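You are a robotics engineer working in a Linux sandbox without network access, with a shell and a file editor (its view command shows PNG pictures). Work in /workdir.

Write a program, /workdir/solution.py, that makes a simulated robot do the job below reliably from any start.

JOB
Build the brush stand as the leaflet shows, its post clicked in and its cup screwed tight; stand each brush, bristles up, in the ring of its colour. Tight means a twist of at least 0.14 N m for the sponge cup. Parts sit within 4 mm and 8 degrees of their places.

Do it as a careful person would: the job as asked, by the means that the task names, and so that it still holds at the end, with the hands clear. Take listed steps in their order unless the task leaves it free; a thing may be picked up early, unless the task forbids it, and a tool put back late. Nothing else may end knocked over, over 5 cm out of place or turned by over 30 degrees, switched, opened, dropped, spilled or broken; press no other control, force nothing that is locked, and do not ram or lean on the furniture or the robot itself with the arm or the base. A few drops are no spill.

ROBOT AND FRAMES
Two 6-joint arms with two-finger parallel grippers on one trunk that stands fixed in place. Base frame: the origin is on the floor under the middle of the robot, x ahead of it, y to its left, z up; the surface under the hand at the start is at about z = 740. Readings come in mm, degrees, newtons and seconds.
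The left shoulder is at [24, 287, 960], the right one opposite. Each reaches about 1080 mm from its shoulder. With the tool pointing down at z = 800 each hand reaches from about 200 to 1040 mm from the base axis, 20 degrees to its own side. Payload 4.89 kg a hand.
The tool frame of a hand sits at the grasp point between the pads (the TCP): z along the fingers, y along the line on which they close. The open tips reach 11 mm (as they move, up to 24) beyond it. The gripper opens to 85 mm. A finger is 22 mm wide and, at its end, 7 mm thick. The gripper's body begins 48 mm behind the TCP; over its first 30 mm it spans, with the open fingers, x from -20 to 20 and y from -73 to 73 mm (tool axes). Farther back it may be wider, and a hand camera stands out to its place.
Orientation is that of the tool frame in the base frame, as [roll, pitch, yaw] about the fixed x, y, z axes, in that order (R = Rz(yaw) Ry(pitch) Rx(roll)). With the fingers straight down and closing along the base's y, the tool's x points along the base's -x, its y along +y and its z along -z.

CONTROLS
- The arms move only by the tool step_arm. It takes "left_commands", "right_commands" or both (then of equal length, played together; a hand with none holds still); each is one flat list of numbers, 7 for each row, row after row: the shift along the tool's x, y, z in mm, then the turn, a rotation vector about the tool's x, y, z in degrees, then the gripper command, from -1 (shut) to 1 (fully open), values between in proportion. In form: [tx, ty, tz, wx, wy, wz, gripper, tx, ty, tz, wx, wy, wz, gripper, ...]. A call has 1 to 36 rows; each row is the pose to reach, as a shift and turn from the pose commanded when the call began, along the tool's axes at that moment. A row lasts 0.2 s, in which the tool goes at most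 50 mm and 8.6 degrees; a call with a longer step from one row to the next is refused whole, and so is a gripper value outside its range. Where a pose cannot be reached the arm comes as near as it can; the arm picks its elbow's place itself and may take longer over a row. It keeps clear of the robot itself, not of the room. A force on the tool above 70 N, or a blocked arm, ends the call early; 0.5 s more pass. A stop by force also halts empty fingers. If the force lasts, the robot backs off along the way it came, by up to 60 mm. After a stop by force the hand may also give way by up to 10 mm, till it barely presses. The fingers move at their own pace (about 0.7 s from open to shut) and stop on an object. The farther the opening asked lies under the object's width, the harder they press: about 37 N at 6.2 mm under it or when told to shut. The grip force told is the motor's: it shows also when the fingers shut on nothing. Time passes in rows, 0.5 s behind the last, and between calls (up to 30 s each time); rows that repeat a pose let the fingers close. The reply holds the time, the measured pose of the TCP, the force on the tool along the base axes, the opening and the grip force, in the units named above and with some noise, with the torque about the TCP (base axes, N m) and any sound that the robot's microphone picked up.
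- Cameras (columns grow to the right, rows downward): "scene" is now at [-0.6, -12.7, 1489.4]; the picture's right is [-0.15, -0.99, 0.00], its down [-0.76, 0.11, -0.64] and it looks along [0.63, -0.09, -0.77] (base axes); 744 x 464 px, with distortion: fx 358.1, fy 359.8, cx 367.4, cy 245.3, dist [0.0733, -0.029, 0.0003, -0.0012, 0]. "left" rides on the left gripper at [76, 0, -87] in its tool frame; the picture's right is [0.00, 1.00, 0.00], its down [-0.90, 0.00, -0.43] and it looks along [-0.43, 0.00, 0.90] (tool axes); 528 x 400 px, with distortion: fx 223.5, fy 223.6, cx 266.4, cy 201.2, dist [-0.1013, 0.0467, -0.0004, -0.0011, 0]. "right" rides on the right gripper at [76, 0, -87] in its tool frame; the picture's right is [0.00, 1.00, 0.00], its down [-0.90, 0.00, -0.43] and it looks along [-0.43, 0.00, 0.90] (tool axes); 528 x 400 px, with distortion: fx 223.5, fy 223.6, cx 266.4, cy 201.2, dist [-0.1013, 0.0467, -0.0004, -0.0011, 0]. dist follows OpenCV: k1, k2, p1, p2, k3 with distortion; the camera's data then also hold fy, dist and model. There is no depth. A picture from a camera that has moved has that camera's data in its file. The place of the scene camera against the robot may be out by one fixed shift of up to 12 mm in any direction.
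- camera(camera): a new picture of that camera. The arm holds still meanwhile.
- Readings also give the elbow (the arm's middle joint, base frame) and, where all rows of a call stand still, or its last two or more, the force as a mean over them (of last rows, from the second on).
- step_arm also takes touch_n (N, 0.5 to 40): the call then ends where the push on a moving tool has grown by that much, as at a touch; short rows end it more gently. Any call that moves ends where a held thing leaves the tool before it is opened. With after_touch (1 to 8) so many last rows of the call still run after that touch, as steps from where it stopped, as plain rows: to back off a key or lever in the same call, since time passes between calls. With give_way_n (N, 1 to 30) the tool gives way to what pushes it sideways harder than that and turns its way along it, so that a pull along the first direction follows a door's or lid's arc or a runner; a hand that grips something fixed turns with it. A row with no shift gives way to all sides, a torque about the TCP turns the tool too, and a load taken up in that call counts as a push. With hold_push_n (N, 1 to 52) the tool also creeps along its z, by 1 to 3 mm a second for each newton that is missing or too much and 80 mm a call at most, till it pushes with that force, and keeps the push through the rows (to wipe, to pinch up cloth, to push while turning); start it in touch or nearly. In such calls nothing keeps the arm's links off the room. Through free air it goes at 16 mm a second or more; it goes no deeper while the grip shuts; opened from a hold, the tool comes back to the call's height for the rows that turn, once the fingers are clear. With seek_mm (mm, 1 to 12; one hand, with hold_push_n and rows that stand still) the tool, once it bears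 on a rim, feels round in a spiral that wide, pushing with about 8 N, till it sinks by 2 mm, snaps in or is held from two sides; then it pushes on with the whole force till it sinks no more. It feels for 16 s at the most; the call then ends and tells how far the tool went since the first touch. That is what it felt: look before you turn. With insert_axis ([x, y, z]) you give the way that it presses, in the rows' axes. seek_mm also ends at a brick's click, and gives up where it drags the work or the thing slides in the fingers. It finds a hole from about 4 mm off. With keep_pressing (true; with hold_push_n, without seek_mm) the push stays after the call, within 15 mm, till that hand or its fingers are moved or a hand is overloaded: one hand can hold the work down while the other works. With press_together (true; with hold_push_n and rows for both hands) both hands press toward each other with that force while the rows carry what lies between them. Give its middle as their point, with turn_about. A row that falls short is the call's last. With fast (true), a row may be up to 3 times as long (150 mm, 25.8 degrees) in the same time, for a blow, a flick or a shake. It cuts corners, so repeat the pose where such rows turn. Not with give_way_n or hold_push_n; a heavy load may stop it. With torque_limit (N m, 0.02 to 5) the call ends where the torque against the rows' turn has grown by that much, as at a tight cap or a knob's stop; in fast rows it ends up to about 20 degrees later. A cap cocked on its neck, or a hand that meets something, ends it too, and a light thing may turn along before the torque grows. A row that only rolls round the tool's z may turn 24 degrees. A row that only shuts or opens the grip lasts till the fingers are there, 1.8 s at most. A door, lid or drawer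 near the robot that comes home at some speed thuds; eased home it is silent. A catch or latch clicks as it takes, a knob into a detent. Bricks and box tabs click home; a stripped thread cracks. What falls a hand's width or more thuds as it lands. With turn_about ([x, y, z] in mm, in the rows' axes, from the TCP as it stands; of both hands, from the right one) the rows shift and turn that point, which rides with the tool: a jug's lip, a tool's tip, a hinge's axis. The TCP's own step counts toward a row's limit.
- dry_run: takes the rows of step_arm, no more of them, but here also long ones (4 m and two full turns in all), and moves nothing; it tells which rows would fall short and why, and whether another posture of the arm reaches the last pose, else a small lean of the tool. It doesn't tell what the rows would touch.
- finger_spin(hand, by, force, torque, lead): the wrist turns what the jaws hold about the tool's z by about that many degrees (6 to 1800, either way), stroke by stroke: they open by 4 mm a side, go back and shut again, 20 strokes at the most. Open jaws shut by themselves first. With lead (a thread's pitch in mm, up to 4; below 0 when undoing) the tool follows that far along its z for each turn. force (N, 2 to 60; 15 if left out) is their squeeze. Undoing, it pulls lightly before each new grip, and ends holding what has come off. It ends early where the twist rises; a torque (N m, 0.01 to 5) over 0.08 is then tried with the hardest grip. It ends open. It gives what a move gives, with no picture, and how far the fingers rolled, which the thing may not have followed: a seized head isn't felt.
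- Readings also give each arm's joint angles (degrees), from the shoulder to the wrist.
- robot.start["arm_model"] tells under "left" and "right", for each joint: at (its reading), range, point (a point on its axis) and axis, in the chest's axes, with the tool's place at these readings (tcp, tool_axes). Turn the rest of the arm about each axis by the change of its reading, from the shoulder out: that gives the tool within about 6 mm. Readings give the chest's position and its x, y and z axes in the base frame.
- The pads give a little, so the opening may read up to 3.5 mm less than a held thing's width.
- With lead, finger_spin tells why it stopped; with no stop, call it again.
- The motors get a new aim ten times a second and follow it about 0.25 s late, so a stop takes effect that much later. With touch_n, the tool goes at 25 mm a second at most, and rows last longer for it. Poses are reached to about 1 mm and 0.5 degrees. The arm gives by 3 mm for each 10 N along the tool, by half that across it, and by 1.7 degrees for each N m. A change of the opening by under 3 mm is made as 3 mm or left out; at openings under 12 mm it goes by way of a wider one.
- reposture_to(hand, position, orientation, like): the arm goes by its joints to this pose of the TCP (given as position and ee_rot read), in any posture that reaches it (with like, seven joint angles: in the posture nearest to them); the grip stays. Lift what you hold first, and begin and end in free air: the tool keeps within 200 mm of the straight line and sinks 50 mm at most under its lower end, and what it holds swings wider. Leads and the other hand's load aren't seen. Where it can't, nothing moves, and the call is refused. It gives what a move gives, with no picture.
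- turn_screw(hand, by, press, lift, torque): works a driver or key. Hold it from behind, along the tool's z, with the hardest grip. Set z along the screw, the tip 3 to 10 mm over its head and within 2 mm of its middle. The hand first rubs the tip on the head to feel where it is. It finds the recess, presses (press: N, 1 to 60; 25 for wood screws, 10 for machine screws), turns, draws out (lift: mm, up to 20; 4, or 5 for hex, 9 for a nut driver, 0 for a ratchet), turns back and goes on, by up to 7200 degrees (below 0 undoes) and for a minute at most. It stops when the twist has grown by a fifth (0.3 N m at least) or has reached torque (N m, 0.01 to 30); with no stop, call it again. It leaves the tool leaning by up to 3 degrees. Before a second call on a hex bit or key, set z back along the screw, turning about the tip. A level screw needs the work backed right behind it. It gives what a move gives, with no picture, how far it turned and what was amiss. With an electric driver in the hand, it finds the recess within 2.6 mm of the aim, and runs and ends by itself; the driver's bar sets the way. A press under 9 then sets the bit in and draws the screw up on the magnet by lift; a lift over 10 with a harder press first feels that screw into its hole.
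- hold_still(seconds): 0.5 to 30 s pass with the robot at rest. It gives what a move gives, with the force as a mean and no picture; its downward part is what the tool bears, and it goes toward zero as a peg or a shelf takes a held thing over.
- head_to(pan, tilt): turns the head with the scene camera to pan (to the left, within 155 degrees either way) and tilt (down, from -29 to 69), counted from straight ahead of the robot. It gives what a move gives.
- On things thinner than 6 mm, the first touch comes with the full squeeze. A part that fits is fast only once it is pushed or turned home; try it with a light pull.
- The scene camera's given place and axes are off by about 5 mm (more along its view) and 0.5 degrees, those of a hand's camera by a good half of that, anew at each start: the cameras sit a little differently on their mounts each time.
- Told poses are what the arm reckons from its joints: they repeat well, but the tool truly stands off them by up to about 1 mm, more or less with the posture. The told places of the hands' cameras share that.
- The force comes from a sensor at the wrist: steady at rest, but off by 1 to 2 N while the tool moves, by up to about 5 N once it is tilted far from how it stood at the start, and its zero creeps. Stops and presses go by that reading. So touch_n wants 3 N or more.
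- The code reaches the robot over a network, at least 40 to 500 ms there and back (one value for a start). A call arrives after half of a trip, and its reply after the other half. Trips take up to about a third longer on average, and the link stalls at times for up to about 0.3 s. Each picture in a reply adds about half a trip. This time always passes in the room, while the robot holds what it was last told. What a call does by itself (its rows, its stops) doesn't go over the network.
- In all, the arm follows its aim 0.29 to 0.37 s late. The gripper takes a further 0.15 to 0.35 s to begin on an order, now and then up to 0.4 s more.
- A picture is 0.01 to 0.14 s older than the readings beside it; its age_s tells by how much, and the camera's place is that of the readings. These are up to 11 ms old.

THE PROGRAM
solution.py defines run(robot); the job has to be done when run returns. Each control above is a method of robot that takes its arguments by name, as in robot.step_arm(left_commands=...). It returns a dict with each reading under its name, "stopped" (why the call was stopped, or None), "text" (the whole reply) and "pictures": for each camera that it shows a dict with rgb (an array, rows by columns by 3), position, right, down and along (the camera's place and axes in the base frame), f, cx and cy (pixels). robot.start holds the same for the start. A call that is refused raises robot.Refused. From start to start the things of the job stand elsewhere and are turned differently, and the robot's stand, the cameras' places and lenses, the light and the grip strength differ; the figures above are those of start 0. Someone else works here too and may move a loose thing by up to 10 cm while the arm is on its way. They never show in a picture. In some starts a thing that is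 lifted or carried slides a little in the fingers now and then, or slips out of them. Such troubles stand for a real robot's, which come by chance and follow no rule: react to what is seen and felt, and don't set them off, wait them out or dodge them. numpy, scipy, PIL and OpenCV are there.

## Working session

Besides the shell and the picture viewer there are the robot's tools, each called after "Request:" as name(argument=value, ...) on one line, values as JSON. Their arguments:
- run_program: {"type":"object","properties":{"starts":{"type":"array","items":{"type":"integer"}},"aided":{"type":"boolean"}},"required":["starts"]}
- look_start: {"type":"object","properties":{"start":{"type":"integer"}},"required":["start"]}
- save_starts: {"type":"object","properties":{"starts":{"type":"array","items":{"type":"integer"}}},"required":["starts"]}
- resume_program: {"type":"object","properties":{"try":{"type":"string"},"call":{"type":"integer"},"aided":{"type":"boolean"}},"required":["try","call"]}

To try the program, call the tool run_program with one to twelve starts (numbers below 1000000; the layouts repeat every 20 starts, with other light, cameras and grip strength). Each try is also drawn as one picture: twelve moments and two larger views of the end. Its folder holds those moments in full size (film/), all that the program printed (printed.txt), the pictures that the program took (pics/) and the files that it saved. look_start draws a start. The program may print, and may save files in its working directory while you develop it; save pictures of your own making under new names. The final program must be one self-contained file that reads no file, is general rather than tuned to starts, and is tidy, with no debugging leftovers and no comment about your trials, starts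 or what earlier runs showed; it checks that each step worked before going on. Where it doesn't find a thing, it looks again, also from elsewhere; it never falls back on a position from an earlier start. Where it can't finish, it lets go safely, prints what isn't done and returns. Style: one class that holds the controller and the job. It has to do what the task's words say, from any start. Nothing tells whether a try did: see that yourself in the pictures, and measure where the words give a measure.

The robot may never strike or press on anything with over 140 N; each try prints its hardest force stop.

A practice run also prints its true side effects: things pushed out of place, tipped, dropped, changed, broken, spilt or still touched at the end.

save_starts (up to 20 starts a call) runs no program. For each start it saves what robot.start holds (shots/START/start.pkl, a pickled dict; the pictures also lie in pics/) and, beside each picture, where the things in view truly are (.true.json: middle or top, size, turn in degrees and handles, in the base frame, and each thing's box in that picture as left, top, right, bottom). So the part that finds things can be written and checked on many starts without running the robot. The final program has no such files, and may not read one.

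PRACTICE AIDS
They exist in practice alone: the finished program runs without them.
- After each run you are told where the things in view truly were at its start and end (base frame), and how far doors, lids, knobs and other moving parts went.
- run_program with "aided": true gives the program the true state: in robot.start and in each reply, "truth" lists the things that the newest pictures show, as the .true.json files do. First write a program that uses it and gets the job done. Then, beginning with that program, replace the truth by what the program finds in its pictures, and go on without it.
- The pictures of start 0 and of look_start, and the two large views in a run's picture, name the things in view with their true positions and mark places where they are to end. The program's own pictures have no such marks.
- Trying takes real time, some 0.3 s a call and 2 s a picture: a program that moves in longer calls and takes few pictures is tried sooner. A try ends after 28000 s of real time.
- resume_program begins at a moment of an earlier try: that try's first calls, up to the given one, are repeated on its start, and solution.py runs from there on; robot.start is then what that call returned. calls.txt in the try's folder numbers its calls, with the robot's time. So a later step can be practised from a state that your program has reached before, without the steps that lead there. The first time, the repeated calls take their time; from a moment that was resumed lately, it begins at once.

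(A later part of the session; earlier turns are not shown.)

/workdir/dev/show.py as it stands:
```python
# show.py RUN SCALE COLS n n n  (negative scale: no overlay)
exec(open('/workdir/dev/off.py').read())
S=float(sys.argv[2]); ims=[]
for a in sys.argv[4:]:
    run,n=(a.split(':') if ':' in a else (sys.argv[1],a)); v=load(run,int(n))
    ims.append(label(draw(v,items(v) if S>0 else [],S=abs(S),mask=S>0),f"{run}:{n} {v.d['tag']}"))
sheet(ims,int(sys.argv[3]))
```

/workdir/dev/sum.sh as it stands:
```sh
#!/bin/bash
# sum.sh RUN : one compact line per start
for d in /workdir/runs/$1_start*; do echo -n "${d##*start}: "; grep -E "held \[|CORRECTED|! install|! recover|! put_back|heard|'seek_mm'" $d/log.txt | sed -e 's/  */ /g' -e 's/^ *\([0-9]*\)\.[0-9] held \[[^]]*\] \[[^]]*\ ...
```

Request:
run_program(starts=[120,121,122,123,124,125,126,127,128,129,130,131], aided=true)

```text
start 120: the program ran to its end; ended at 932 s after 461 calls; force stops 0; side effects: none; picture: runs/021_start120/film.png
truly, at the start (base frame, mm): black sleeve middle [475.0, 265.0, 774.0], turned -143.0 degrees; guide disc middle [630.0, 183.0, 766.0], turned -90.0 degrees; gold sleeve middle [521.0, 113.0, 776.0], turned -90.0 degrees; blending egg middle [463.0, 113.0, 783.0], turned -90.0 degrees; pink powder brush middle [649.0, -292.0, 832.0], turned -86.0 degrees; teal crease brush middle [496.0, -242.0, 820.0], turned -86.0 degrees; red blush brush middle [570.0, -237.0, 828.0], turned -86.0 degrees; yellow shadow brush middle [504.0, -362.0, 818.0], turned -86.0 degrees; purple buffing brush middle [579.0, -357.0, 826.0], turned -86.0 degrees; green brow brush middle [575.0, -297.0, 816.0], turned -86.0 degrees; blue contour brush middle [654.0, -352.0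, 828.0], turned -86.0 degrees; orange smudge brush middle [500.0, -302.0, 816.0], turned -86.0 degrees; white highlight brush middle [645.0, -232.0, 830.0], turned -86.0 degrees; gold post middle [525.0, 261.0, 805.0], turned -90.0 degrees; sponge cup middle [495.0, 178.0, 769.0], turned -90.0 degrees; parts board middle [578.0, 183.0, 748.0], turned -90.0 degrees
truly, at the end (base frame, mm): guide disc middle [576.0, -50.0, 808.0], turned -90.0 degrees; gold sleeve middle [572.0, -49.0, 838.0], turned -91.0 degrees; blending egg middle [573.0, -49.0, 905.0], turned -107.0 degrees; pink powder brush middle [516.0, -29.0, 832.0], turned -41.0 degrees; teal crease brush middle [543.0, 2.0, 820.0], turned -87.0 degrees; red blush brush middle [583.0, 9.0, 828.0], turned -40.0 degrees; yellow shadow brush middle [619.0, -11.0, 818.0], turned 153.0 degrees; purple buffing brush middle [633.0, -50.0, 826.0], turned -58.0 degrees; green brow brush middle [617.0, -88.0, 816.0], turned -41.0 degrees; blue contour brush middle [583.0, -108.0, 828.0], turned 3.0 degrees; orange smudge brush middle [543.0, -102.0, 816.0], turned 34.0 degrees; white highlight brush middle [516.0, -71.0, 830.0], turned 3.0 degrees; sponge cup middle [572.0, -50.0, 872.0], turned -155.0 degrees; brush block middle [574.0, -297.0, 758.0], turned -86.0 degrees; parts board middle [578.0, 183.0, 748.0], turned -90.0 degrees
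The stand is built and every brush stands in its ring.
real 535 cpu 48

start 121: the program ran to its end; ended at 888 s after 480 calls; force stops 0; side effects: none; picture: runs/021_start121/film.png
truly, at the start (base frame, mm): black sleeve middle [446.0, 270.0, 774.0], turned 137.0 degrees; guide disc middle [634.0, 233.0, 766.0], turned -91.0 degrees; gold sleeve middle [495.0, 239.0, 776.0], turned 170.0 degrees; blending egg middle [466.0, 167.0, 783.0], turned -91.0 degrees; pink powder brush middle [620.0, -222.0, 832.0], turned -85.0 degrees; teal crease brush middle [465.0, -175.0, 820.0], turned -85.0 degrees; red blush brush middle [540.0, -169.0, 828.0], turned -85.0 degrees; yellow shadow brush middle [475.0, -294.0, 818.0], turned -85.0 degrees; purple buffing brush middle [550.0, -288.0, 826.0], turned -85.0 degrees; green brow brush middle [545.0, -228.0, 816.0], turned -85.0 degrees; blue contour brush middle [625.0, -282.0, 828.0], turned -85.0 degrees; orange smudge brush middle [470.0, -235.0, 816.0], turned -85.0 degrees; white highlight brush middle [615.0, -162.0, 830.0], turned -85.0 degrees; gold post middle [531.0, 313.0, 805.0], turned -91.0 degrees; sponge cup middle [440.0, 365.0, 758.0], turned 44.0 degrees; brush block middle [545.0, -229.0, 758.0], turned -85.0 degrees
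truly, at the end (base frame, mm): guide disc middle [576.0, 1.0, 808.0], turned -90.0 degrees; gold sleeve middle [572.0, 1.0, 838.0], turned 132.0 degrees; blending egg middle [571.0, 1.0, 905.0], turned -106.0 degrees; pink powder brush middle [516.0, 21.0, 832.0], turned -41.0 degrees; teal crease brush middle [542.0, 53.0, 820.0], turned -91.0 degrees; red blush brush middle [583.0, 60.0, 828.0], turned -33.0 degrees; yellow shadow brush middle [618.0, 40.0, 818.0], turned 145.0 degrees; purple buffing brush middle [633.0, 1.0, 826.0], turned -57.0 degrees; green brow brush middle [619.0, -38.0, 816.0], turned -40.0 degrees; blue contour brush middle [583.0, -58.0, 828.0], turned 1.0 degrees; orange smudge brush middle [543.0, -51.0, 816.0], turned 14.0 degrees; white highlight brush middle [516.0, -20.0, 830.0], turned -1.0 degrees; sponge cup middle [572.0, 0.0, 872.0], turned -86.0 degrees; brush block middle [545.0, -228.0, 758.0], turned -85.0 degrees; parts board middle [582.0, 234.0, 748.0], turned -91.0 degrees
The stand is built and every brush stands in its ring.
real 520 cpu 52

start 122: the program ran to its end; ended at 789 s after 459 calls; force stops 0; side effects: none; picture: runs/021_start122/film.png
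truly, at the start (base frame, mm): black sleeve middle [416.0, 342.0, 774.0], turned -166.0 degrees; guide disc middle [586.0, 260.0, 766.0], turned -88.0 degrees; gold sleeve middle [397.0, 244.0, 776.0], turned 68.0 degrees; blending egg middle [420.0, 185.0, 783.0], turned -88.0 degrees; pink powder brush middle [590.0, -223.0, 832.0], turned -87.0 degrees; teal crease brush middle [437.0, -171.0, 820.0], turned -87.0 degrees; red blush brush middle [512.0, -167.0, 828.0], turned -87.0 degrees; yellow shadow brush middle [444.0, -291.0, 818.0], turned -87.0 degrees; purple buffing brush middle [519.0, -287.0, 826.0], turned -87.0 degrees; green brow brush middle [515.0, -227.0, 816.0], turned -87.0 degrees; blue contour brush middle [594.0, -282.0, 828.0], turned -87.0 degrees; orange smudge brush middle [440.0, -231.0, 816.0], turned -87.0 degrees; white highlight brush middle [587.0, -163.0, 830.0], turned -87.0 degrees; gold post middle [479.0, 335.0, 805.0], turned -88.0 degrees; sponge cup middle [451.0, 251.0, 769.0], turned -88.0 degrees; brush block middle [515.0, -227.0, 758.0], turned -87.0 degrees
truly, at the end (base frame, mm): guide disc middle [526.0, 0.0, 808.0], turned -90.0 degrees; gold sleeve middle [522.0, -1.0, 838.0], turned 69.0 degrees; blending egg middle [521.0, 0.0, 905.0], turned -106.0 degrees; pink powder brush middle [465.0, 20.0, 832.0], turned -42.0 degrees; teal crease brush middle [492.0, 52.0, 820.0], turned -88.0 degrees; red blush brush middle [532.0, 60.0, 828.0], turned -41.0 degrees; yellow shadow brush middle [567.0, 38.0, 818.0], turned 139.0 degrees; purple buffing brush middle [582.0, 0.0, 826.0], turned -57.0 degrees; green brow brush middle [568.0, -38.0, 816.0], turned -42.0 degrees; blue contour brush middle [533.0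, -58.0, 828.0], turned 3.0 degrees; orange smudge brush middle [491.0, -52.0, 816.0], turned 33.0 degrees; white highlight brush middle [466.0, -20.0, 830.0], turned 3.0 degrees; sponge cup middle [522.0, 0.0, 872.0], turned -129.0 degrees; parts board middle [534.0, 258.0, 748.0], turned -88.0 degrees; brush block middle [515.0, -227.0, 758.0], turned -87.0 degrees
The stand is built and every brush stands in its ring.
real 502 cpu 49

start 123: the program ran to its end; ended at 812 s after 453 calls; force stops 0; side effects: none; picture: runs/021_start123/film.png
truly, at the start (base frame, mm): black sleeve middle [582.0, 180.0, 774.0], turned -113.0 degrees; guide disc middle [739.0, 256.0, 766.0], turned -99.0 degrees; gold sleeve middle [809.0, 112.0, 776.0], turned 133.0 degrees; blending egg middle [561.0, 120.0, 783.0], turned -90.0 degrees; pink powder brush middle [732.0, -304.0, 832.0], turned -89.0 degrees; teal crease brush middle [581.0, -247.0, 820.0], turned -89.0 degrees; red blush brush middle [656.0, -245.0, 828.0], turned -89.0 degrees; yellow shadow brush middle [583.0, -367.0, 818.0], turned -89.0 degrees; purple buffing brush middle [658.0, -365.0, 826.0], turned -89.0 degrees; green brow brush middle [657.0, -305.0, 816.0], turned -89.0 degrees; blue contour brush middle [733.0, -364.0, 828.0], turned -89.0 degrees; orange smudge brush middle [582.0, -307.0, 816.0], turned -89.0 degrees; white highlight brush middle [731.0, -244.0, 830.0], turned -89.0 degrees; gold post middle [623.0, 268.0, 805.0], turned -90.0 degrees; sponge cup middle [686.0, 119.0, 769.0], turned 69.0 degrees; brush block middle [657.0, -306.0, 758.0], turned -89.0 degrees
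truly, at the end (base frame, mm): guide disc middle [676.0, -51.0, 808.0], turned -90.0 degrees; gold sleeve middle [672.0, -51.0, 838.0], turned 118.0 degrees; blending egg middle [671.0, -51.0, 905.0], turned -108.0 degrees; pink powder brush middle [616.0, -29.0, 832.0], turned -44.0 degrees; teal crease brush middle [643.0, 1.0, 820.0], turned -89.0 degrees; red blush brush middle [682.0, 9.0, 828.0], turned -44.0 degrees; yellow shadow brush middle [718.0, -12.0, 818.0], turned -165.0 degrees; purple buffing brush middle [732.0, -50.0, 826.0], turned -59.0 degrees; green brow brush middle [717.0, -88.0, 816.0], turned -45.0 degrees; blue contour brush middle [682.0, -110.0, 828.0], turned 0.0 degrees; orange smudge brush middle [641.0, -102.0, 816.0], turned 15.0 degrees; white highlight brush middle [616.0, -70.0, 830.0], turned 0.0 degrees; sponge cup middle [672.0, -50.0, 872.0], turned -94.0 degrees; brush block middle [656.0, -306.0, 758.0], turned -89.0 degrees; parts board middle [676.0, 190.0, 748.0], turned -90.0 degrees
The stand is built and every brush stands in its ring.
real 508 cpu 49

start 124: the program ran to its end; ended at 914 s after 522 calls; force stops 0; side effects: none; picture: runs/021_start124/film.png
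truly, at the start (base frame, mm): black sleeve middle [612.0, 217.0, 774.0], turned -96.0 degrees; guide disc middle [729.0, 198.0, 766.0], turned -87.0 degrees; gold sleeve middle [624.0, 123.0, 776.0], turned -87.0 degrees; blending egg middle [547.0, 183.0, 783.0], turned -71.0 degrees; pink powder brush middle [740.0, -275.0, 832.0], turned -91.0 degrees; teal crease brush middle [591.0, -211.0, 820.0], turned -91.0 degrees; red blush brush middle [666.0, -213.0, 828.0], turned -91.0 degrees; yellow shadow brush middle [588.0, -331.0, 818.0], turned -91.0 degrees; purple buffing brush middle [663.0, -333.0, 826.0], turned -91.0 degrees; green brow brush middle [665.0, -273.0, 816.0], turned -91.0 degrees; blue contour brush middle [738.0, -335.0, 828.0], turned -91.0 degrees; orange smudge brush middle [590.0, -271.0, 816.0], turned -91.0 degrees; white highlight brush middle [741.0, -215.0, 830.0], turned -91.0 degrees; gold post middle [621.0, 271.0, 805.0], turned -87.0 degrees; sponge cup middle [533.0, 316.0, 758.0], turned -165.0 degrees; parts board middle [677.0, 195.0, 748.0], turned -87.0 degrees
truly, at the end (base frame, mm): guide disc middle [676.0, -50.0, 808.0], turned -91.0 degrees; gold sleeve middle [672.0, -50.0, 838.0], turned -104.0 degrees; blending egg middle [671.0, -50.0, 905.0], turned -88.0 degrees; pink powder brush middle [616.0, -28.0, 832.0], turned -77.0 degrees; teal crease brush middle [643.0, 3.0, 820.0], turned -78.0 degrees; red blush brush middle [684.0, 9.0, 828.0], turned -47.0 degrees; yellow shadow brush middle [719.0, -13.0, 818.0], turned -168.0 degrees; purple buffing brush middle [732.0, -51.0, 826.0], turned -63.0 degrees; green brow brush middle [716.0, -90.0, 816.0], turned -34.0 degrees; blue contour brush middle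 [681.0, -110.0, 828.0], turned -3.0 degrees; orange smudge brush middle [640.0, -102.0, 816.0], turned 13.0 degrees; white highlight brush middle [615.0, -69.0, 830.0], turned -17.0 degrees; sponge cup middle [672.0, -50.0, 872.0], turned -89.0 degrees; parts board middle [677.0, 195.0, 748.0], turned -87.0 degrees; brush block middle [664.0, -274.0, 758.0], turned -91.0 degrees
Trouble: there is no free way to take the cup.
The stand is built and every brush stands in its ring.
real 546 cpu 57

start 125: the program ran to its end; ended at 843 s after 499 calls; force stops 0; side effects: none; picture: runs/021_start125/film.png
truly, at the start (base frame, mm): black sleeve middle [437.0, 69.0, 774.0], turned 94.0 degrees; guide disc middle [593.0, 247.0, 766.0], turned -14.0 degrees; gold sleeve middle [397.0, 218.0, 776.0], turned -23.0 degrees; blending egg middle [495.0, 58.0, 783.0], turned -53.0 degrees; pink powder brush middle [590.0, -348.0, 832.0], turned -95.0 degrees; teal crease brush middle [445.0, -276.0, 820.0], turned -95.0 degrees; red blush brush middle [520.0, -282.0, 828.0], turned -95.0 degrees; yellow shadow brush middle [435.0, -396.0, 818.0], turned -95.0 degrees; purple buffing brush middle [510.0, -402.0, 826.0], turned -95.0 degrees; green brow brush middle [515.0, -342.0, 816.0], turned -95.0 degrees; blue contour brush middle [585.0, -408.0, 828.0], turned -95.0 degrees; orange smudge brush middle [440.0, -336.0, 816.0], turned -95.0 degrees; white highlight brush middle [595.0, -289.0, 830.0], turned -95.0 degrees; gold post middle [455.0, 206.0, 805.0], turned -81.0 degrees; sponge cup middle [439.0, 119.0, 769.0], turned -81.0 degrees; parts board middle [520.0, 138.0, 748.0], turned -81.0 degrees
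truly, at the end (base frame, mm): guide disc middle [526.0, -100.0, 808.0], turned -91.0 degrees; gold sleeve middle [522.0, -100.0, 838.0], turned -39.0 degrees; blending egg middle [521.0, -101.0, 904.0], turned -54.0 degrees; pink powder brush middle [466.0, -79.0, 832.0], turned -81.0 degrees; teal crease brush middle [492.0, -47.0, 820.0], turned -89.0 degrees; red blush brush middle [533.0, -41.0, 828.0], turned -51.0 degrees; yellow shadow brush middle [569.0, -62.0, 818.0], turned 129.0 degrees; purple buffing brush middle [583.0, -100.0, 826.0], turned -52.0 degrees; green brow brush middle [568.0, -138.0, 816.0], turned 9.0 degrees; blue contour brush middle [531.0, -159.0, 828.0], turned 9.0 degrees; orange smudge brush middle [491.0, -152.0, 816.0], turned 40.0 degrees; white highlight brush middle [465.0, -120.0, 830.0], turned -1.0 degrees; sponge cup middle [522.0, -100.0, 872.0], turned 119.0 degrees; brush block middle [514.0, -342.0, 758.0], turned -95.0 degrees; parts board middle [520.0, 138.0, 748.0], turned -81.0 degrees
Trouble: the right hand was held up.
The stand is built and every brush stands in its ring.
real 524 cpu 53

start 126: the program ran to its end; ended at 788 s after 471 calls; force stops 0; side effects: none; picture: runs/021_start126/film.png
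truly, at the start (base frame, mm): black sleeve middle [456.0, 168.0, 774.0], turned 132.0 degrees; guide disc middle [623.0, 108.0, 766.0], turned -84.0 degrees; gold sleeve middle [438.0, 88.0, 776.0], turned -113.0 degrees; blending egg middle [465.0, 20.0, 783.0], turned -84.0 degrees; pink powder brush middle [642.0, -376.0, 832.0], turned -88.0 degrees; teal crease brush middle [490.0, -321.0, 820.0], turned -88.0 degrees; red blush brush middle [565.0, -318.0, 828.0], turned -88.0 degrees; yellow shadow brush middle [494.0, -441.0, 818.0], turned -88.0 degrees; purple buffing brush middle [569.0, -438.0, 826.0], turned -88.0 degrees; green brow brush middle [567.0, -378.0, 816.0], turned -88.0 degrees; blue contour brush middle [644.0, -436.0, 828.0], turned -88.0 degrees; orange smudge brush middle [492.0, -381.0, 816.0], turned -88.0 degrees; white highlight brush middle [640.0, -316.0, 830.0], turned -88.0 degrees; gold post middle [510.0, 174.0, 805.0], turned -84.0 degrees; sponge cup middle [489.0, 88.0, 769.0], turned -84.0 degrees; brush block middle [567.0, -379.0, 758.0], turned -88.0 degrees
truly, at the end (base frame, mm): guide disc middle [576.0, -149.0, 808.0], turned -90.0 degrees; gold sleeve middle [572.0, -149.0, 838.0], turned -145.0 degrees; blending egg middle [572.0, -148.0, 905.0], turned -100.0 degrees; pink powder brush middle [515.0, -128.0, 832.0], turned -58.0 degrees; teal crease brush middle [543.0, -97.0, 820.0], turned -74.0 degrees; red blush brush middle [583.0, -90.0, 828.0], turned -43.0 degrees; yellow shadow brush middle [619.0, -110.0, 818.0], turned 166.0 degrees; purple buffing brush middle [633.0, -150.0, 826.0], turned -59.0 degrees; green brow brush middle [619.0, -187.0, 816.0], turned -43.0 degrees; blue contour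 brush middle [583.0, -209.0, 828.0], turned 16.0 degrees; orange smudge brush middle [542.0, -201.0, 816.0], turned 48.0 degrees; white highlight brush middle [516.0, -170.0, 830.0], turned 2.0 degrees; sponge cup middle [572.0, -149.0, 872.0], turned -66.0 degrees; parts board middle [571.0, 102.0, 748.0], turned -84.0 degrees; brush block middle [567.0, -379.0, 758.0], turned -88.0 degrees
The stand is built and every brush stands in its ring.
real 489 cpu 50

start 127: the program ran to its end; ended at 778 s after 496 calls; force stops 0; side effects: none; picture: runs/021_start127/film.png
truly, at the start (base frame, mm): black sleeve middle [486.0, 382.0, 774.0], turned -45.0 degrees; guide disc middle [674.0, 319.0, 766.0], turned -81.0 degrees; gold sleeve middle [578.0, 233.0, 776.0], turned -81.0 degrees; blending egg middle [520.0, 224.0, 783.0], turned -81.0 degrees; pink powder brush middle [693.0, -213.0, 832.0], turned -104.0 degrees; teal crease brush middle [561.0, -119.0, 820.0], turned -104.0 degrees; red blush brush middle [634.0, -137.0, 828.0], turned -104.0 degrees; yellow shadow brush middle [533.0, -236.0, 818.0], turned -104.0 degrees; purple buffing brush middle [606.0, -254.0, 826.0], turned -104.0 degrees; green brow brush middle [620.0, -196.0, 816.0], turned -104.0 degrees; blue contour brush middle [679.0, -272.0, 828.0], turned -104.0 degrees; orange smudge brush middle [547.0, -178.0, 816.0], turned -104.0 degrees; white highlight brush middle [707.0, -155.0, 830.0], turned -104.0 degrees; gold post middle [558.0, 380.0, 805.0], turned -81.0 degrees; sponge cup middle [488.0, 315.0, 769.0], turned 125.0 degrees; parts board middle [623.0, 311.0, 748.0], turned -81.0 degrees
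truly, at the end (base frame, mm): guide disc middle [625.0, 53.0, 808.0], turned -91.0 degrees; gold sleeve middle [621.0, 53.0, 838.0], turned -105.0 degrees; blending egg middle [621.0, 53.0, 905.0], turned -81.0 degrees; pink powder brush middle [693.0, -213.0, 832.0], turned -104.0 degrees; teal crease brush middle [561.0, -119.0, 820.0], turned -104.0 degrees; red blush brush middle [634.0, -137.0, 828.0], turned -103.0 degrees; yellow shadow brush middle [668.0, 91.0, 818.0], turned -169.0 degrees; purple buffing brush middle [682.0, 52.0, 826.0], turned -59.0 degrees; green brow brush middle [667.0, 14.0, 816.0], turned -45.0 degrees; blue contour brush middle [679.0, -272.0, 828.0], turned -104.0 degrees; orange smudge brush middle [547.0, -178.0, 816.0], turned -104.0 degrees; white highlight brush middle [707.0, -155.0, 830.0], turned -104.0 degrees; sponge cup middle [621.0, 52.0, 872.0], turned -46.0 degrees; brush block middle [620.0, -196.0, 758.0], turned -104.0 degrees; parts board middle [623.0, 311.0, 748.0], turned -81.0 degrees
Trouble: the right hand was held up.
Trouble: the right hand was held up.
Trouble: the right hand was held up.
Trouble: the right hand was held up.
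Trouble: there is no free way to take the red.
Trouble: there is no free way to take the red.
Stopped: the red could not be put in its place.
Not in place: red, teal, pink, white, orange, blue.
real 466 cpu 49

start 128: the program ran to its end; ended at 476 s after 291 calls; force stops 0; side effects: none; picture: runs/021_start128/film.png
truly, at the start (base frame, mm): black sleeve middle [505.0, 274.0, 753.0], turned 90.0 degrees; guide disc middle [741.0, 230.0, 766.0], turned 93.0 degrees; gold sleeve middle [546.0, 186.0, 776.0], turned 101.0 degrees; blending egg middle [565.0, 340.0, 783.0], turned 167.0 degrees; pink powder brush middle [745.0, -249.0, 832.0], turned -91.0 degrees; teal crease brush middle [595.0, -188.0, 820.0], turned -91.0 degrees; red blush brush middle [670.0, -188.0, 828.0], turned -91.0 degrees; yellow shadow brush middle [594.0, -308.0, 818.0], turned -91.0 degrees; purple buffing brush middle [669.0, -308.0, 826.0], turned -91.0 degrees; green brow brush middle [670.0, -248.0, 816.0], turned -91.0 degrees; blue contour brush middle [744.0, -309.0, 828.0], turned -91.0 degrees; orange smudge brush middle [595.0, -248.0, 816.0], turned -91.0 degrees; white highlight brush middle [745.0, -189.0, 830.0], turned -91.0 degrees; gold post middle [625.0, 341.0, 805.0], turned -92.0 degrees; sponge cup middle [603.0, 239.0, 769.0], turned -11.0 degrees; brush block middle [669.0, -249.0, 758.0], turned -91.0 degrees
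truly, at the end (base frame, mm): black sleeve middle [505.0, 274.0, 753.0], turned 90.0 degrees; guide disc middle [741.0, 230.0, 766.0], turned 93.0 degrees; gold sleeve middle [546.0, 186.0, 776.0], turned 101.0 degrees; blending egg middle [565.0, 340.0, 783.0], turned 167.0 degrees; pink powder brush middle [745.0, -249.0, 832.0], turned -91.0 degrees; teal crease brush middle [595.0, -188.0, 820.0], turned -91.0 degrees; red blush brush middle [670.0, -188.0, 828.0], turned -91.0 degrees; yellow shadow brush middle [594.0, -308.0, 818.0], turned -91.0 degrees; purple buffing brush middle [669.0, -308.0, 826.0], turned -91.0 degrees; green brow brush middle [670.0, -248.0, 816.0], turned -91.0 degrees; blue contour brush middle [744.0, -309.0, 828.0], turned -91.0 degrees; orange smudge brush middle [595.0, -248.0, 816.0], turned -91.0 degrees; white highlight brush middle [745.0, -189.0, 830.0], turned -91.0 degrees; gold post middle [625.0, 341.0, 805.0], turned -92.0 degrees; sponge cup middle [603.0, 239.0, 769.0], turned -11.0 degrees; brush block middle [669.0, -249.0, 758.0], turned -91.0 degrees
Trouble: the post is not where it was.
Trouble: the post is not where it was.
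Trouble: the post is not where it was.
Trouble: the post is not where it was.
Trouble: the post is not where it was.
Trouble: the post is not where it was.
Stopped: the post could not be put in its place.
Not in place: post, black sleeve, disc, gold sleeve, cup, egg, purple, green, yellow, red, teal, pink, white, orange, blue.
real 248 cpu 50

start 129: the program ran to its end; ended at 1096 s after 640 calls; force stops 0; side effects: none; picture: runs/021_start129/film.png
truly, at the start (base frame, mm): black sleeve middle [414.0, 255.0, 774.0], turned 85.0 degrees; guide disc middle [589.0, 195.0, 766.0], turned -88.0 degrees; gold sleeve middle [369.0, 232.0, 754.0], turned 81.0 degrees; blending egg middle [424.0, 120.0, 783.0], turned -88.0 degrees; pink powder brush middle [563.0, -288.0, 832.0], turned -90.0 degrees; teal crease brush middle [414.0, -227.0, 820.0], turned -90.0 degrees; red blush brush middle [489.0, -228.0, 828.0], turned -90.0 degrees; yellow shadow brush middle [413.0, -347.0, 818.0], turned -90.0 degrees; purple buffing brush middle [488.0, -348.0, 826.0], turned -90.0 degrees; green brow brush middle [488.0, -288.0, 816.0], turned -90.0 degrees; blue contour brush middle [563.0, -348.0, 828.0], turned -90.0 degrees; orange smudge brush middle [413.0, -287.0, 816.0], turned -90.0 degrees; white highlight brush middle [564.0, -228.0, 830.0], turned -90.0 degrees; gold post middle [481.0, 270.0, 805.0], turned -88.0 degrees; sponge cup middle [454.0, 186.0, 769.0], turned -88.0 degrees; parts board middle [537.0, 193.0, 748.0], turned -88.0 degrees
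truly, at the end (base frame, mm): guide disc middle [526.0, -49.0, 808.0], turned -90.0 degrees; gold sleeve middle [522.0, -49.0, 838.0], turned -25.0 degrees; blending egg middle [521.0, -50.0, 905.0], turned -86.0 degrees; pink powder brush middle [465.0, -28.0, 832.0], turned -46.0 degrees; teal crease brush middle [491.0, 4.0, 820.0], turned -89.0 degrees; red blush brush middle [531.0, 11.0, 828.0], turned -45.0 degrees; yellow shadow brush middle [567.0, -11.0, 818.0], turned 135.0 degrees; purple buffing brush middle [581.0, -49.0, 826.0], turned -61.0 degrees; green brow brush middle [566.0, -87.0, 816.0], turned -46.0 degrees; blue contour brush middle [531.0, -109.0, 828.0], turned -1.0 degrees; orange smudge brush middle [490.0, -101.0, 816.0], turned 46.0 degrees; white highlight brush middle [464.0, -69.0, 830.0], turned 0.0 degrees; sponge cup middle [521.0, -49.0, 872.0], turned -128.0 degrees; brush block middle [488.0, -288.0, 758.0], turned -90.0 degrees; parts board middle [537.0, 193.0, 748.0], turned -88.0 degrees
Trouble: the left hand was held up.
Trouble: the egg does not come up.
Trouble: the egg does not come up.
Trouble: the right hand was held up.
The stand is built and every brush stands in its ring.
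real 617 cpu 66

start 130: the program ran to its end; ended at 956 s after 512 calls; force stops 0; side effects: none; picture: runs/021_start130/film.png
truly, at the start (base frame, mm): black sleeve middle [435.0, 218.0, 774.0], turned -16.0 degrees; guide disc middle [581.0, 162.0, 766.0], turned -89.0 degrees; gold sleeve middle [473.0, 90.0, 776.0], turned -89.0 degrees; blending egg middle [334.0, 98.0, 757.0], turned -94.0 degrees; pink powder brush middle [584.0, -343.0, 832.0], turned -96.0 degrees; teal crease brush middle [441.0, -268.0, 820.0], turned -96.0 degrees; red blush brush middle [515.0, -275.0, 828.0], turned -96.0 degrees; yellow shadow brush middle [428.0, -387.0, 818.0], turned -96.0 degrees; purple buffing brush middle [503.0, -395.0, 826.0], turned -96.0 degrees; green brow brush middle [509.0, -335.0, 816.0], turned -96.0 degrees; blue contour brush middle [577.0, -403.0, 828.0], turned -96.0 degrees; orange smudge brush middle [434.0, -327.0, 816.0], turned -96.0 degrees; white highlight brush middle [590.0, -283.0, 830.0], turned -96.0 degrees; gold post middle [474.0, 238.0, 805.0], turned -89.0 degrees; sponge cup middle [446.0, 155.0, 769.0], turned -89.0 degrees; brush block middle [509.0, -335.0, 758.0], turned -96.0 degrees
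truly, at the end (base frame, mm): guide disc middle [526.0, -100.0, 808.0], turned -90.0 degrees; gold sleeve middle [522.0, -100.0, 838.0], turned -90.0 degrees; blending egg middle [522.0, -101.0, 905.0], turned 49.0 degrees; pink powder brush middle [466.0, -79.0, 832.0], turned -81.0 degrees; teal crease brush middle [492.0, -48.0, 820.0], turned -89.0 degrees; red blush brush middle [532.0, -41.0, 828.0], turned -51.0 degrees; yellow shadow brush middle [567.0, -60.0, 818.0], turned 129.0 degrees; purple buffing brush middle [582.0, -100.0, 826.0], turned -58.0 degrees; green brow brush middle [568.0, -138.0, 816.0], turned 9.0 degrees; blue contour brush middle [533.0, -159.0, 828.0], turned 9.0 degrees; orange smudge brush middle [492.0, -152.0, 816.0], turned 39.0 degrees; white highlight brush middle [465.0, -120.0, 830.0], turned 0.0 degrees; sponge cup middle [522.0, -100.0, 872.0], turned -101.0 degrees; parts board middle [529.0, 161.0, 748.0], turned -89.0 degrees; brush block middle [508.0, -335.0, 758.0], turned -96.0 degrees
Trouble: the right hand was held up.
The stand is built and every brush stands in its ring.
real 571 cpu 55

start 131: the program ran to its end; ended at 1006 s after 515 calls; force stops 0; side effects: none; picture: runs/021_start131/film.png
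truly, at the start (base frame, mm): black sleeve middle [609.0, 214.0, 774.0], turned -95.0 degrees; guide disc middle [728.0, 190.0, 766.0], turned -90.0 degrees; gold sleeve middle [586.0, 116.0, 776.0], turned 122.0 degrees; blending egg middle [553.0, 172.0, 783.0], turned 71.0 degrees; pink powder brush middle [717.0, -303.0, 832.0], turned -89.0 degrees; teal crease brush middle [566.0, -245.0, 820.0], turned -89.0 degrees; red blush brush middle [641.0, -244.0, 828.0], turned -89.0 degrees; yellow shadow brush middle [568.0, -365.0, 818.0], turned -89.0 degrees; purple buffing brush middle [643.0, -364.0, 826.0], turned -89.0 degrees; green brow brush middle [642.0, -304.0, 816.0], turned -89.0 degrees; blue contour brush middle [718.0, -363.0, 828.0], turned -89.0 degrees; orange smudge brush middle [567.0, -305.0, 816.0], turned -89.0 degrees; white highlight brush middle [716.0, -243.0, 830.0], turned -89.0 degrees; gold post middle [623.0, 268.0, 805.0], turned -90.0 degrees; sponge cup middle [551.0, 291.0, 769.0], turned 58.0 degrees; brush block middle [642.0, -304.0, 758.0], turned -89.0 degrees
truly, at the end (base frame, mm): guide disc middle [675.0, -49.0, 808.0], turned -90.0 degrees; gold sleeve middle [671.0, -49.0, 838.0], turned 107.0 degrees; blending egg middle [672.0, -48.0, 905.0], turned 50.0 degrees; pink powder brush middle [615.0, -29.0, 832.0], turned -48.0 degrees; teal crease brush middle [641.0, 3.0, 820.0], turned -89.0 degrees; red blush brush middle [682.0, 9.0, 828.0], turned -44.0 degrees; yellow shadow brush middle [718.0, -11.0, 818.0], turned -164.0 degrees; purple buffing brush middle [731.0, -49.0, 826.0], turned -60.0 degrees; green brow brush middle [716.0, -88.0, 816.0], turned -60.0 degrees; blue contour brush middle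 [682.0, -108.0, 828.0], turned 1.0 degrees; orange smudge brush middle [640.0, -101.0, 816.0], turned 16.0 degrees; white highlight brush middle [615.0, -69.0, 830.0], turned 0.0 degrees; sponge cup middle [671.0, -49.0, 872.0], turned 32.0 degrees; brush block middle [642.0, -304.0, 758.0], turned -89.0 degrees; parts board middle [676.0, 190.0, 748.0], turned -90.0 degrees
Trouble: the egg does not come up.
The stand is built and every brush stands in its ring.
real 543 cpu 53
```

```bash
cd /workdir; dev/sum.sh 021; for s in 125 127 129 130; do echo == $s; grep -B4 "! insert\|! take\|! release" runs/021_start$s/log.txt | grep "\. step.*stopped\|! [itr]\|\. step" | cut -c1-260 | head -12; done
```

```text
120: 
121: gold(-3.2 1.8 9.2); 229.0 CORRECTED gold sleeve [-3.4 2. -3.5] turn 5.2 was err [-1.3 0.7 12.8] t 0;egg(-1.3 0.7 -2.3); 489.6 CORRECTED egg [ 0.3 -0.2 -2.8] turn 0.6 was err [-1.9 1. 0.5] t 0;
122: 
123: 
124:  244.4 ('there is no free way to take the cup'); 368.2 CORRECTED cup [ 1.9 -1.1 -2.5] turn 3.0 was err [-0.2 0.3 0.4] t 1;
125:  713.4 ('the right hand was held up');
126: 
127:  552.2 ('the right hand was held up'); 554.2 ! recover RuntimeError('the right hand was held up'); 556.0 ! recover RuntimeError('the right hand was held up'); 558.0 ! recover RuntimeError('the right hand was held up'); 683.9 ('there is no free way to take the red'); 762.8 ('there is no free way to take the red');
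128:  77.4 ('the post is not where it was'); 150.0 ('the post is not where it was'); 224.9 ('the post is not where it was'); 301.2 ('the post is not where it was'); 380.1 ('the post is not where it was'); 458.7 ('the post is not where it was');
129:  128.8 CORRECTED black sleeve [-0.1 0. -7.9] turn 1.0 was err [ 0.8 -0.6 9.3] t 1; 161.2 SEEK; 500.9 ('the left hand was held up'); 510.0 ! recover RuntimeError('the egg does not come up'); 585.7 ('the egg does not come up'); 950.8 ('the right hand was held up');
130:  602.1 CORRECTED yellow [ 0.7 -2.6 -0.9] turn 1.8 was err [0.2 1.5 0.3] t 0; 761.6 CORRECTED white [-0. -5.1 2.7] turn 3.4 was err [ 0.2 0.2 -0.3] t 0;white(-0.1 0.1 0.4 t3); 779.4 CORRECTED white [ 0. 5.2 -2.1] turn 3.5 was err [-0.1 0.1 2.7] t 3; 804.1 ('the right hand was held up');
131: post(1.6 -0.2 -4.6); 94.6 CORRECTED post [ 0.2 -0. -4.2] turn 0.2 was err [ 1.5 -0.2 -0.4] t 0; 477.7 ('the egg does not come up'); 869.8 CORRECTED white [-0. -1.6 3. ] turn 1.0 was err [ 0.3 -0.7 -2.3] t 0;
== 125
 711.1     . step r [ 464.  -176.   907.1] [88.6 44.7  0.3] F [ 2.7 -0.5 -0.1] g 34.0 0.1   
 713.4     . step r [ 434.3 -228.5  907.8] [41.4 45.   0.3] F [ 1.7 -0.8  1.9] g 34.0 0.1   
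 713.4    ! take RuntimeError('the right hand was held up')
== 127
 552.2     . step r [656.7 133.3 965.7] [-75.7  35.    0.2] F [ 0.  -0.3 -0.4] g 38.4 0.1   
 552.2    ! take RuntimeError('the right hand was held up')
== 129
 948.0     . step r [ 462.9 -126.   927.6] [90.3 45.4 -0.5] F [ 1.  -2.8 -0.6] g 34.1 0.2   
 950.8     . step r [ 412.9 -193.7  928. ] [29.5 45.1 -0. ] F [0.9 0.5 1.1] g 34.1 0.0   
 950.8    ! take RuntimeError('the right hand was held up')
== 130
 801.5     . step r [ 465.  -176.1  927.4] [89.4 44.6  0.3] F [0.4 0.  0.1] g 33.9 0.1   
 804.1     . step r [ 428.9 -231.3  927.3] [35.7 44.6  0.1] F [0.5 0.  0.7] g 33.9 0.1   
 804.1    ! take RuntimeError('the right hand was held up')
```

```bash
cd /workdir && grep -B22 -A12 -m1 "! take" runs/021_start127/log.txt | cut -c1-220; echo; grep -B10 -A5 -m1 "! take" runs/021_start129/log.txt | cut -c1-220;  grep -B8  -m1 "! take" runs/021_start125/log.txt | cut -c1-220; grep -B14 "! insert" runs/021_start129/log.txt | cut -c1-220; grep -B14 -A3 "! fetch" runs/021_start131/log.txt | cut -c1-220
```

```text
 548.1   < measure True cpu 0.2 
            disc [626.3  52.6 808. ] yaw -0.7 tilt 0.0 | err [ 1.3 -0.4  0. ] yaw -1.0 tilt 0 
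            foot [626.3  52.6 751. ] yaw -0.7 tilt 0.0 | err [1.3 0.6 0. ] yaw -1.0 tilt 0 
            post [622.3  52.7 806.5] yaw -0.7 tilt 0.0 | err [ 1.3  0.7 -0.5] yaw -1.0 tilt 0 
            black sleeve [622.3  52.7 780. ] yaw -0.7 tilt 0.0 | err [ 1.3 -0.3 -0. ] yaw -15.0 tilt 0 
            gold sleeve [622.3  52.7 838. ] yaw -0.7 tilt 0.0 | err [ 1.3 -0.3 -0. ] yaw -15.0 tilt 0 
            cup [622.3  52.7 872. ] yaw -0.7 tilt 0.0 | err [ 1.3  0.7 -0. ] yaw 44.0 tilt 0 
            egg [622.3  52.7 904. ] yaw -0.7 tilt 0.0 | err [ 1.3 -0.3 -1. ] yaw 9.0 tilt 0 
            purple [682.3  52.  825.5] yaw -0.7 tilt 0.0 | err [ 0.3 -0.  -0.5] yaw 31.0 tilt 0 
            green [667.8  13.6 815.5] yaw -0.7 tilt 0.0 | err [ 0.8 -0.4 -0.5] yaw 45.0 tilt 0 
            yellow [668.7  90.7 818. ] yaw -0.7 tilt 0.0 | err [ 0.7 -0.3 -0. ] yaw -79.0 tilt 0
 548.1   > unseen right ['yellow']
 548.1     score [('yellow', 0.36)]
 548.1   < unseen [] cpu 0.0
 548.1  < install  cpu 3.3 yellow [668.7  90.7 818. ] yaw -0.7 tilt 0.0 | err [ 0.7 -0.3 -0. ] yaw -79.0 tilt 0
 548.1  > install right red
 548.1   > fetch right red
 548.1    > take right red
 548.1     > choose_grasp right red
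 548.1        [(np.float64(0.2), array([-120.,   45.,    0.]), 38.5), (np.float64(0.09), array([-30.7,  45. ,  -0. ]), 38.5)]
 548.1     < choose_grasp  cpu 1.9
 552.2     . step r [656.7 133.3 965.7] [-75.7  35.    0.2] F [ 0.  -0.3 -0.4] g 38.4 0.1   
 552.2    ! take RuntimeError('the right hand was held up')
 552.2   ! fetch RuntimeError('the right hand was held up')
 552.2  ! install RuntimeError('the right hand was held up')
 552.2  > recover right red
 553.1   . step r [655.4 134.1 969.1] [-75.7  34.9   0.3] F [ 0.4 -1.  -0.1] g 38.4 0.1   
 554.2   . step r [654.1 132.7 980.7] [-75.7  34.8   0.6] F [ 0.6 -0.2 -0.8] g 38.4 0.0   
 554.2  ! recover RuntimeError('the right hand was held up')
 554.2  > recover right red
 555.1   . step r [652.6 134.  984. ] [-75.7  34.7   0.9] F [ 0.  -0.3 -1.1] g 38.4 0.0   
 556.0   . step r [651.6 132.8 992.4] [-75.7  34.6   1.2] F [ 0.3 -0.5 -0.5] g 38.4 0.2   
 556.0  ! recover RuntimeError('the right hand was held up')
 556.0  > recover right red
 556.9   . step r [649.5 134.4 995.3] [-75.8  34.5   1.4] F [ 0.5 -1.2  0. ] g 38.4 0.1   

 943.0   < unseen [] cpu 0.0
 943.0  < install  cpu 2.7 white [464.6 -70.1 829.5] yaw -0.4 tilt 0.0 | err [ 0.6 -1.1 -0.5] yaw 90.0 tilt 0
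 943.0  > install right orange
 943.0   > fetch right orange
 943.0    > take right orange
 943.0     > choose_grasp right orange
 943.0        [(np.float64(0.05), array([-30.,  45.,   0.]), 35.0), (np.float64(0.11), array([104.6,  45. ,  -0. ]), 35.0)]
 943.0     < choose_grasp  cpu 2.5
 948.0     . step r [ 462.9 -126.   927.6] [90.3 45.4 -0.5] F [ 1.  -2.8 -0.6] g 34.1 0.2   
 950.8     . step r [ 412.9 -193.7  928. ] [29.5 45.1 -0. ] F [0.9 0.5 1.1] g 34.1 0.0   
 950.8    ! take RuntimeError('the right hand was held up')
 950.8   ! fetch RuntimeError('the right hand was held up')
 950.8  ! install RuntimeError('the right hand was held up')
 950.8  > recover right orange
 951.8   . step r [ 412.9 -193.6  928. ] [29.6 45.1  0. ] F [1.3 0.8 1.1] g 34.1 0.1   
 953.6   . step r [ 412.4 -193.1 1019.6] [29.6 45.1  0. ] F [ 1.2  0.1 -0.3] g 34.1 0.2   
 706.6  > install right orange
 706.6   > fetch right orange
 706.6    > take right orange
 706.6     > choose_grasp right orange
 706.6        [(np.float64(0.04), array([-30.,  45.,   0.]), 35.0), (np.float64(0.11), array([103.7,  45. ,  -0. ]), 35.0)]
 706.6     < choose_grasp  cpu 2.5
 711.1     . step r [ 464.  -176.   907.1] [88.6 44.7  0.3] F [ 2.7 -0.5 -0.1] g 34.0 0.1   
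 713.4     . step r [ 434.3 -228.5  907.8] [41.4 45.   0.3] F [ 1.7 -0.8  1.9] g 34.0 0.1   
 713.4    ! take RuntimeError('the right hand was held up')
 463.4     > measure egg
 463.4     < measure True cpu 0.0 egg [553.9 172.1 783. ] yaw -0.0 tilt 0.0 | err [0.9 0.1 0. ] yaw 161.0 tilt 0
 466.4     . step l [553.7 171.9 792.3] [-14.8  -0.   -0.1] F [0.4 0.9 0.3] g 63.2 0.1 {'touch_n': 5}  
 466.4     * view 57 left
 466.4     > measure egg
 466.4     < measure True cpu 0.0 egg [554.  172.3 783. ] yaw -0.0 tilt 0.0 | err [1.  0.3 0. ] yaw 161.0 tilt 0
 469.6     . step l [553.6 171.8 792.1] [-14.8  -0.   -0.1] F [1.  0.6 0.6] g 38.8 1.9  stopped in row 2 (left hand): the held thing left the tool; the commanded pose is now the measured one 
 469.6    < take  cpu 0.9
 471.2    . step l [553.7 171.9 805.2] [-14.8  -0.   -0. ] F [0.1 0.2 0.2] g 31.3 5.1 {'touch_n': 6} stopped in row 5 (left hand): the held thing left the tool; the commanded pose is now the measured one 
 473.2    . step l [554.2 171.7 794.5] [-14.8  -0.   -0. ] F [0.4 0.6 5.2] g 31.6 4.7   
 473.2    > release left
 475.5     . step l [554.1 171.8 794.5] [-14.8  -0.   -0. ] F [0.2 0.5 0.9] g 62.9 0.0   
 477.7     . step l [553.7 171.8 857.2] [-14.8  -0.   -0. ] F [0.4 0.5 0.3] g 62.9 0.0   
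 477.7    < release  cpu 0.0
 477.7   ! fetch RuntimeError('the egg does not come up')
 477.7  ! install RuntimeError('the egg does not come up')
 477.7  > recover left egg
 479.9   . step l [553.8 172.7 921.9] [-14.8  -0.   -0. ] F [0.5 0.2 0.1] g 62.9 0.1   
```

```bash
cd /workdir && grep -A32 -m1 "> install left post" runs/021_start128/log.txt | cut -c1-200
```

```text
  46.5  > install left post
  46.5   > fetch left post
  46.5    > study left post
  56.7     . step l [628.1 335.5 989.4] [-59.8  15.1  -0.3] F [-0.2 -0.3 -0.7] g 85.1 0.0   
  58.5     . step l [628.3 335.3 938.5] [-59.7  15.1  -0.3] F [-0.5 -0.2  0.1] g 85.1 0.1   
  58.5     * view 11 left
  62.6     . step l [631.1 339.5 938.3] [-0.1 14.9 -0.2] F [-0.8 -0.3 -0.1] g 85.1 0.1   
  62.6     * view 12 left
  66.7     . step l [628.1 344.2 938. ] [59.8 15.3  0.1] F [ 0.1 -0.3 -0.1] g 85.1 0.0   
  66.7     * view 13 left
  66.7     > search ['post']
  66.7      > sightings post
  66.7         [(0.52, [628, 339, 804], 0)]
  66.7     < search [] cpu 1.4 post [627.7 339.1 804.5] yaw 147.4 tilt 0.0 | err [ 2.7 -1.9 -0.5] yaw -2.0 tilt 0
  66.7    < study True cpu 1.6 post [625.2 340.  804.5] yaw -2.5 tilt 0.0 | err [ 0.2 -1.  -0.5] yaw -2.0 tilt 0
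  66.7    > take left post
  66.7     > choose_grasp left post
  66.7        [(np.float64(0.02), array([-2.5, -0. ,  0. ]), 38), (np.float64(0.03), array([-0.1, -0. ,  0. ]), 38)]
  66.7     < choose_grasp  cpu 0.1
  72.6     . step l [625.5 339.5 938.1] [-2.5  0.2  0.1] F [ 0.2 -0.3  0.1] g 38.4 0.0   
  74.2     . step l [625.  339.6 898.8] [-2.4  0.2  0.1] F [0.  0.  0.3] g 38.4 0.0   
  74.2     * view 14 left
  74.2     > measure post
  74.2     < measure True cpu 0.0 post [624.6 340.2 804.5] yaw -2.5 tilt 0.0 | err [-0.4 -0.8 -0.5] yaw -2.0 tilt 0
  77.4     . step l [625.  339.9 864. ] [-2.4  0.2  0.1] F [-0.3 -0.2  0.6] g 38.4 0.1 {'touch_n': 5}  
  77.4     * view 15 left
  77.4     > measure post
  77.4     < measure False cpu 0.0 post [624.6 340.2 804.5] yaw -2.5 tilt 0.0 | err [-0.4 -0.8 -0.5] yaw -2.0 tilt 0
  77.4    ! take RuntimeError('the post is not where it was')
  77.4   ! fetch RuntimeError('the post is not where it was')
  77.4  ! install RuntimeError('the post is not where it was')
  77.4  > recover left post
  80.2   . step l [624.4 339.5 928.6] [-2.4  0.2  0.1] F [-0.5 -0.8 -0.2] g 38.4 0.1   
```

```bash
cd /workdir && grep -B14 -m1 "! insert" runs/021_start129/log.txt | cut -c1-250; grep -B12 -A3 "('the left hand was held up')" runs/021_start129/log.txt | cut -c1-250 | head -50; python3 dev/show.py 021_start128 1.2 3 14 15 021_start131:57
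```

```text
 492.2     . step l [425.2 118.4 822.1] [-30.1   0.1   0. ] F [-0.3  1.5  1.1] g 63.2 0.0 {'touch_n': 5}  
 492.2     * view 62 left
 492.2     > measure egg
 492.2     < measure True cpu 0.0 egg [424.9 118.6 783. ] yaw 0.0 tilt 0.0 | err [ 0.9 -1.4  0. ] yaw 2.0 tilt 0
 494.8     . step l [424.9 118.3 791.9] [-30.1   0.1   0. ] F [0.3 0.9 1.3] g 63.2 0.0 {'touch_n': 5}  
 494.8     * view 63 left
 494.8     > measure egg
 494.8     < measure True cpu 0.1 egg [424.9 118.6 783. ] yaw 0.0 tilt 0.0 | err [ 0.9 -1.4  0. ] yaw 2.0 tilt 0
 497.2     . step l [424.8 118.4 791.7] [-30.1   0.1  -0.1] F [-0.2  1.1  2.3] g 33.3 9.4  stopped in row 2 (left hand): the held thing left the tool; the commanded pose is now the measured one 
 497.2    < take  cpu 1.1
 498.4    . step l [424.7 118.6 804.1] [-30.1   0.1  -0.1] F [0.2 0.9 0.2] g 35.6 1.8 {'touch_n': 6} stopped in row 4 (left hand): the held thing left the tool; the commanded pose is now the measured one 
 500.9    . step l [424.9 118.5 791.4] [-30.  -0.   0.] F [0.1 0.6 1. ] g 40.3 1.7  stopped in row 5 (left hand): the held thing left the tool; the commanded pose is now the measured one 
 500.9   ! fetch RuntimeError('the left hand was held up')
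 500.9  ! install RuntimeError('the left hand was held up')
 500.9  > recover left egg
 502.1   . hold l [424.9 118.5 791.3] [-30.  -0.   0.] F [0.2 0.9 1.1] g 34.3 0.1 {'seconds': 0.5}  
 503.7   . step l [424.6 118.6 806.9] [-30.  -0.   0.] F [0. 1. 0.] g 32.5 1.0 {'touch_n': 6} stopped in row 6 (left hand): the held thing left the tool; the commanded pose is now the measured one 
```

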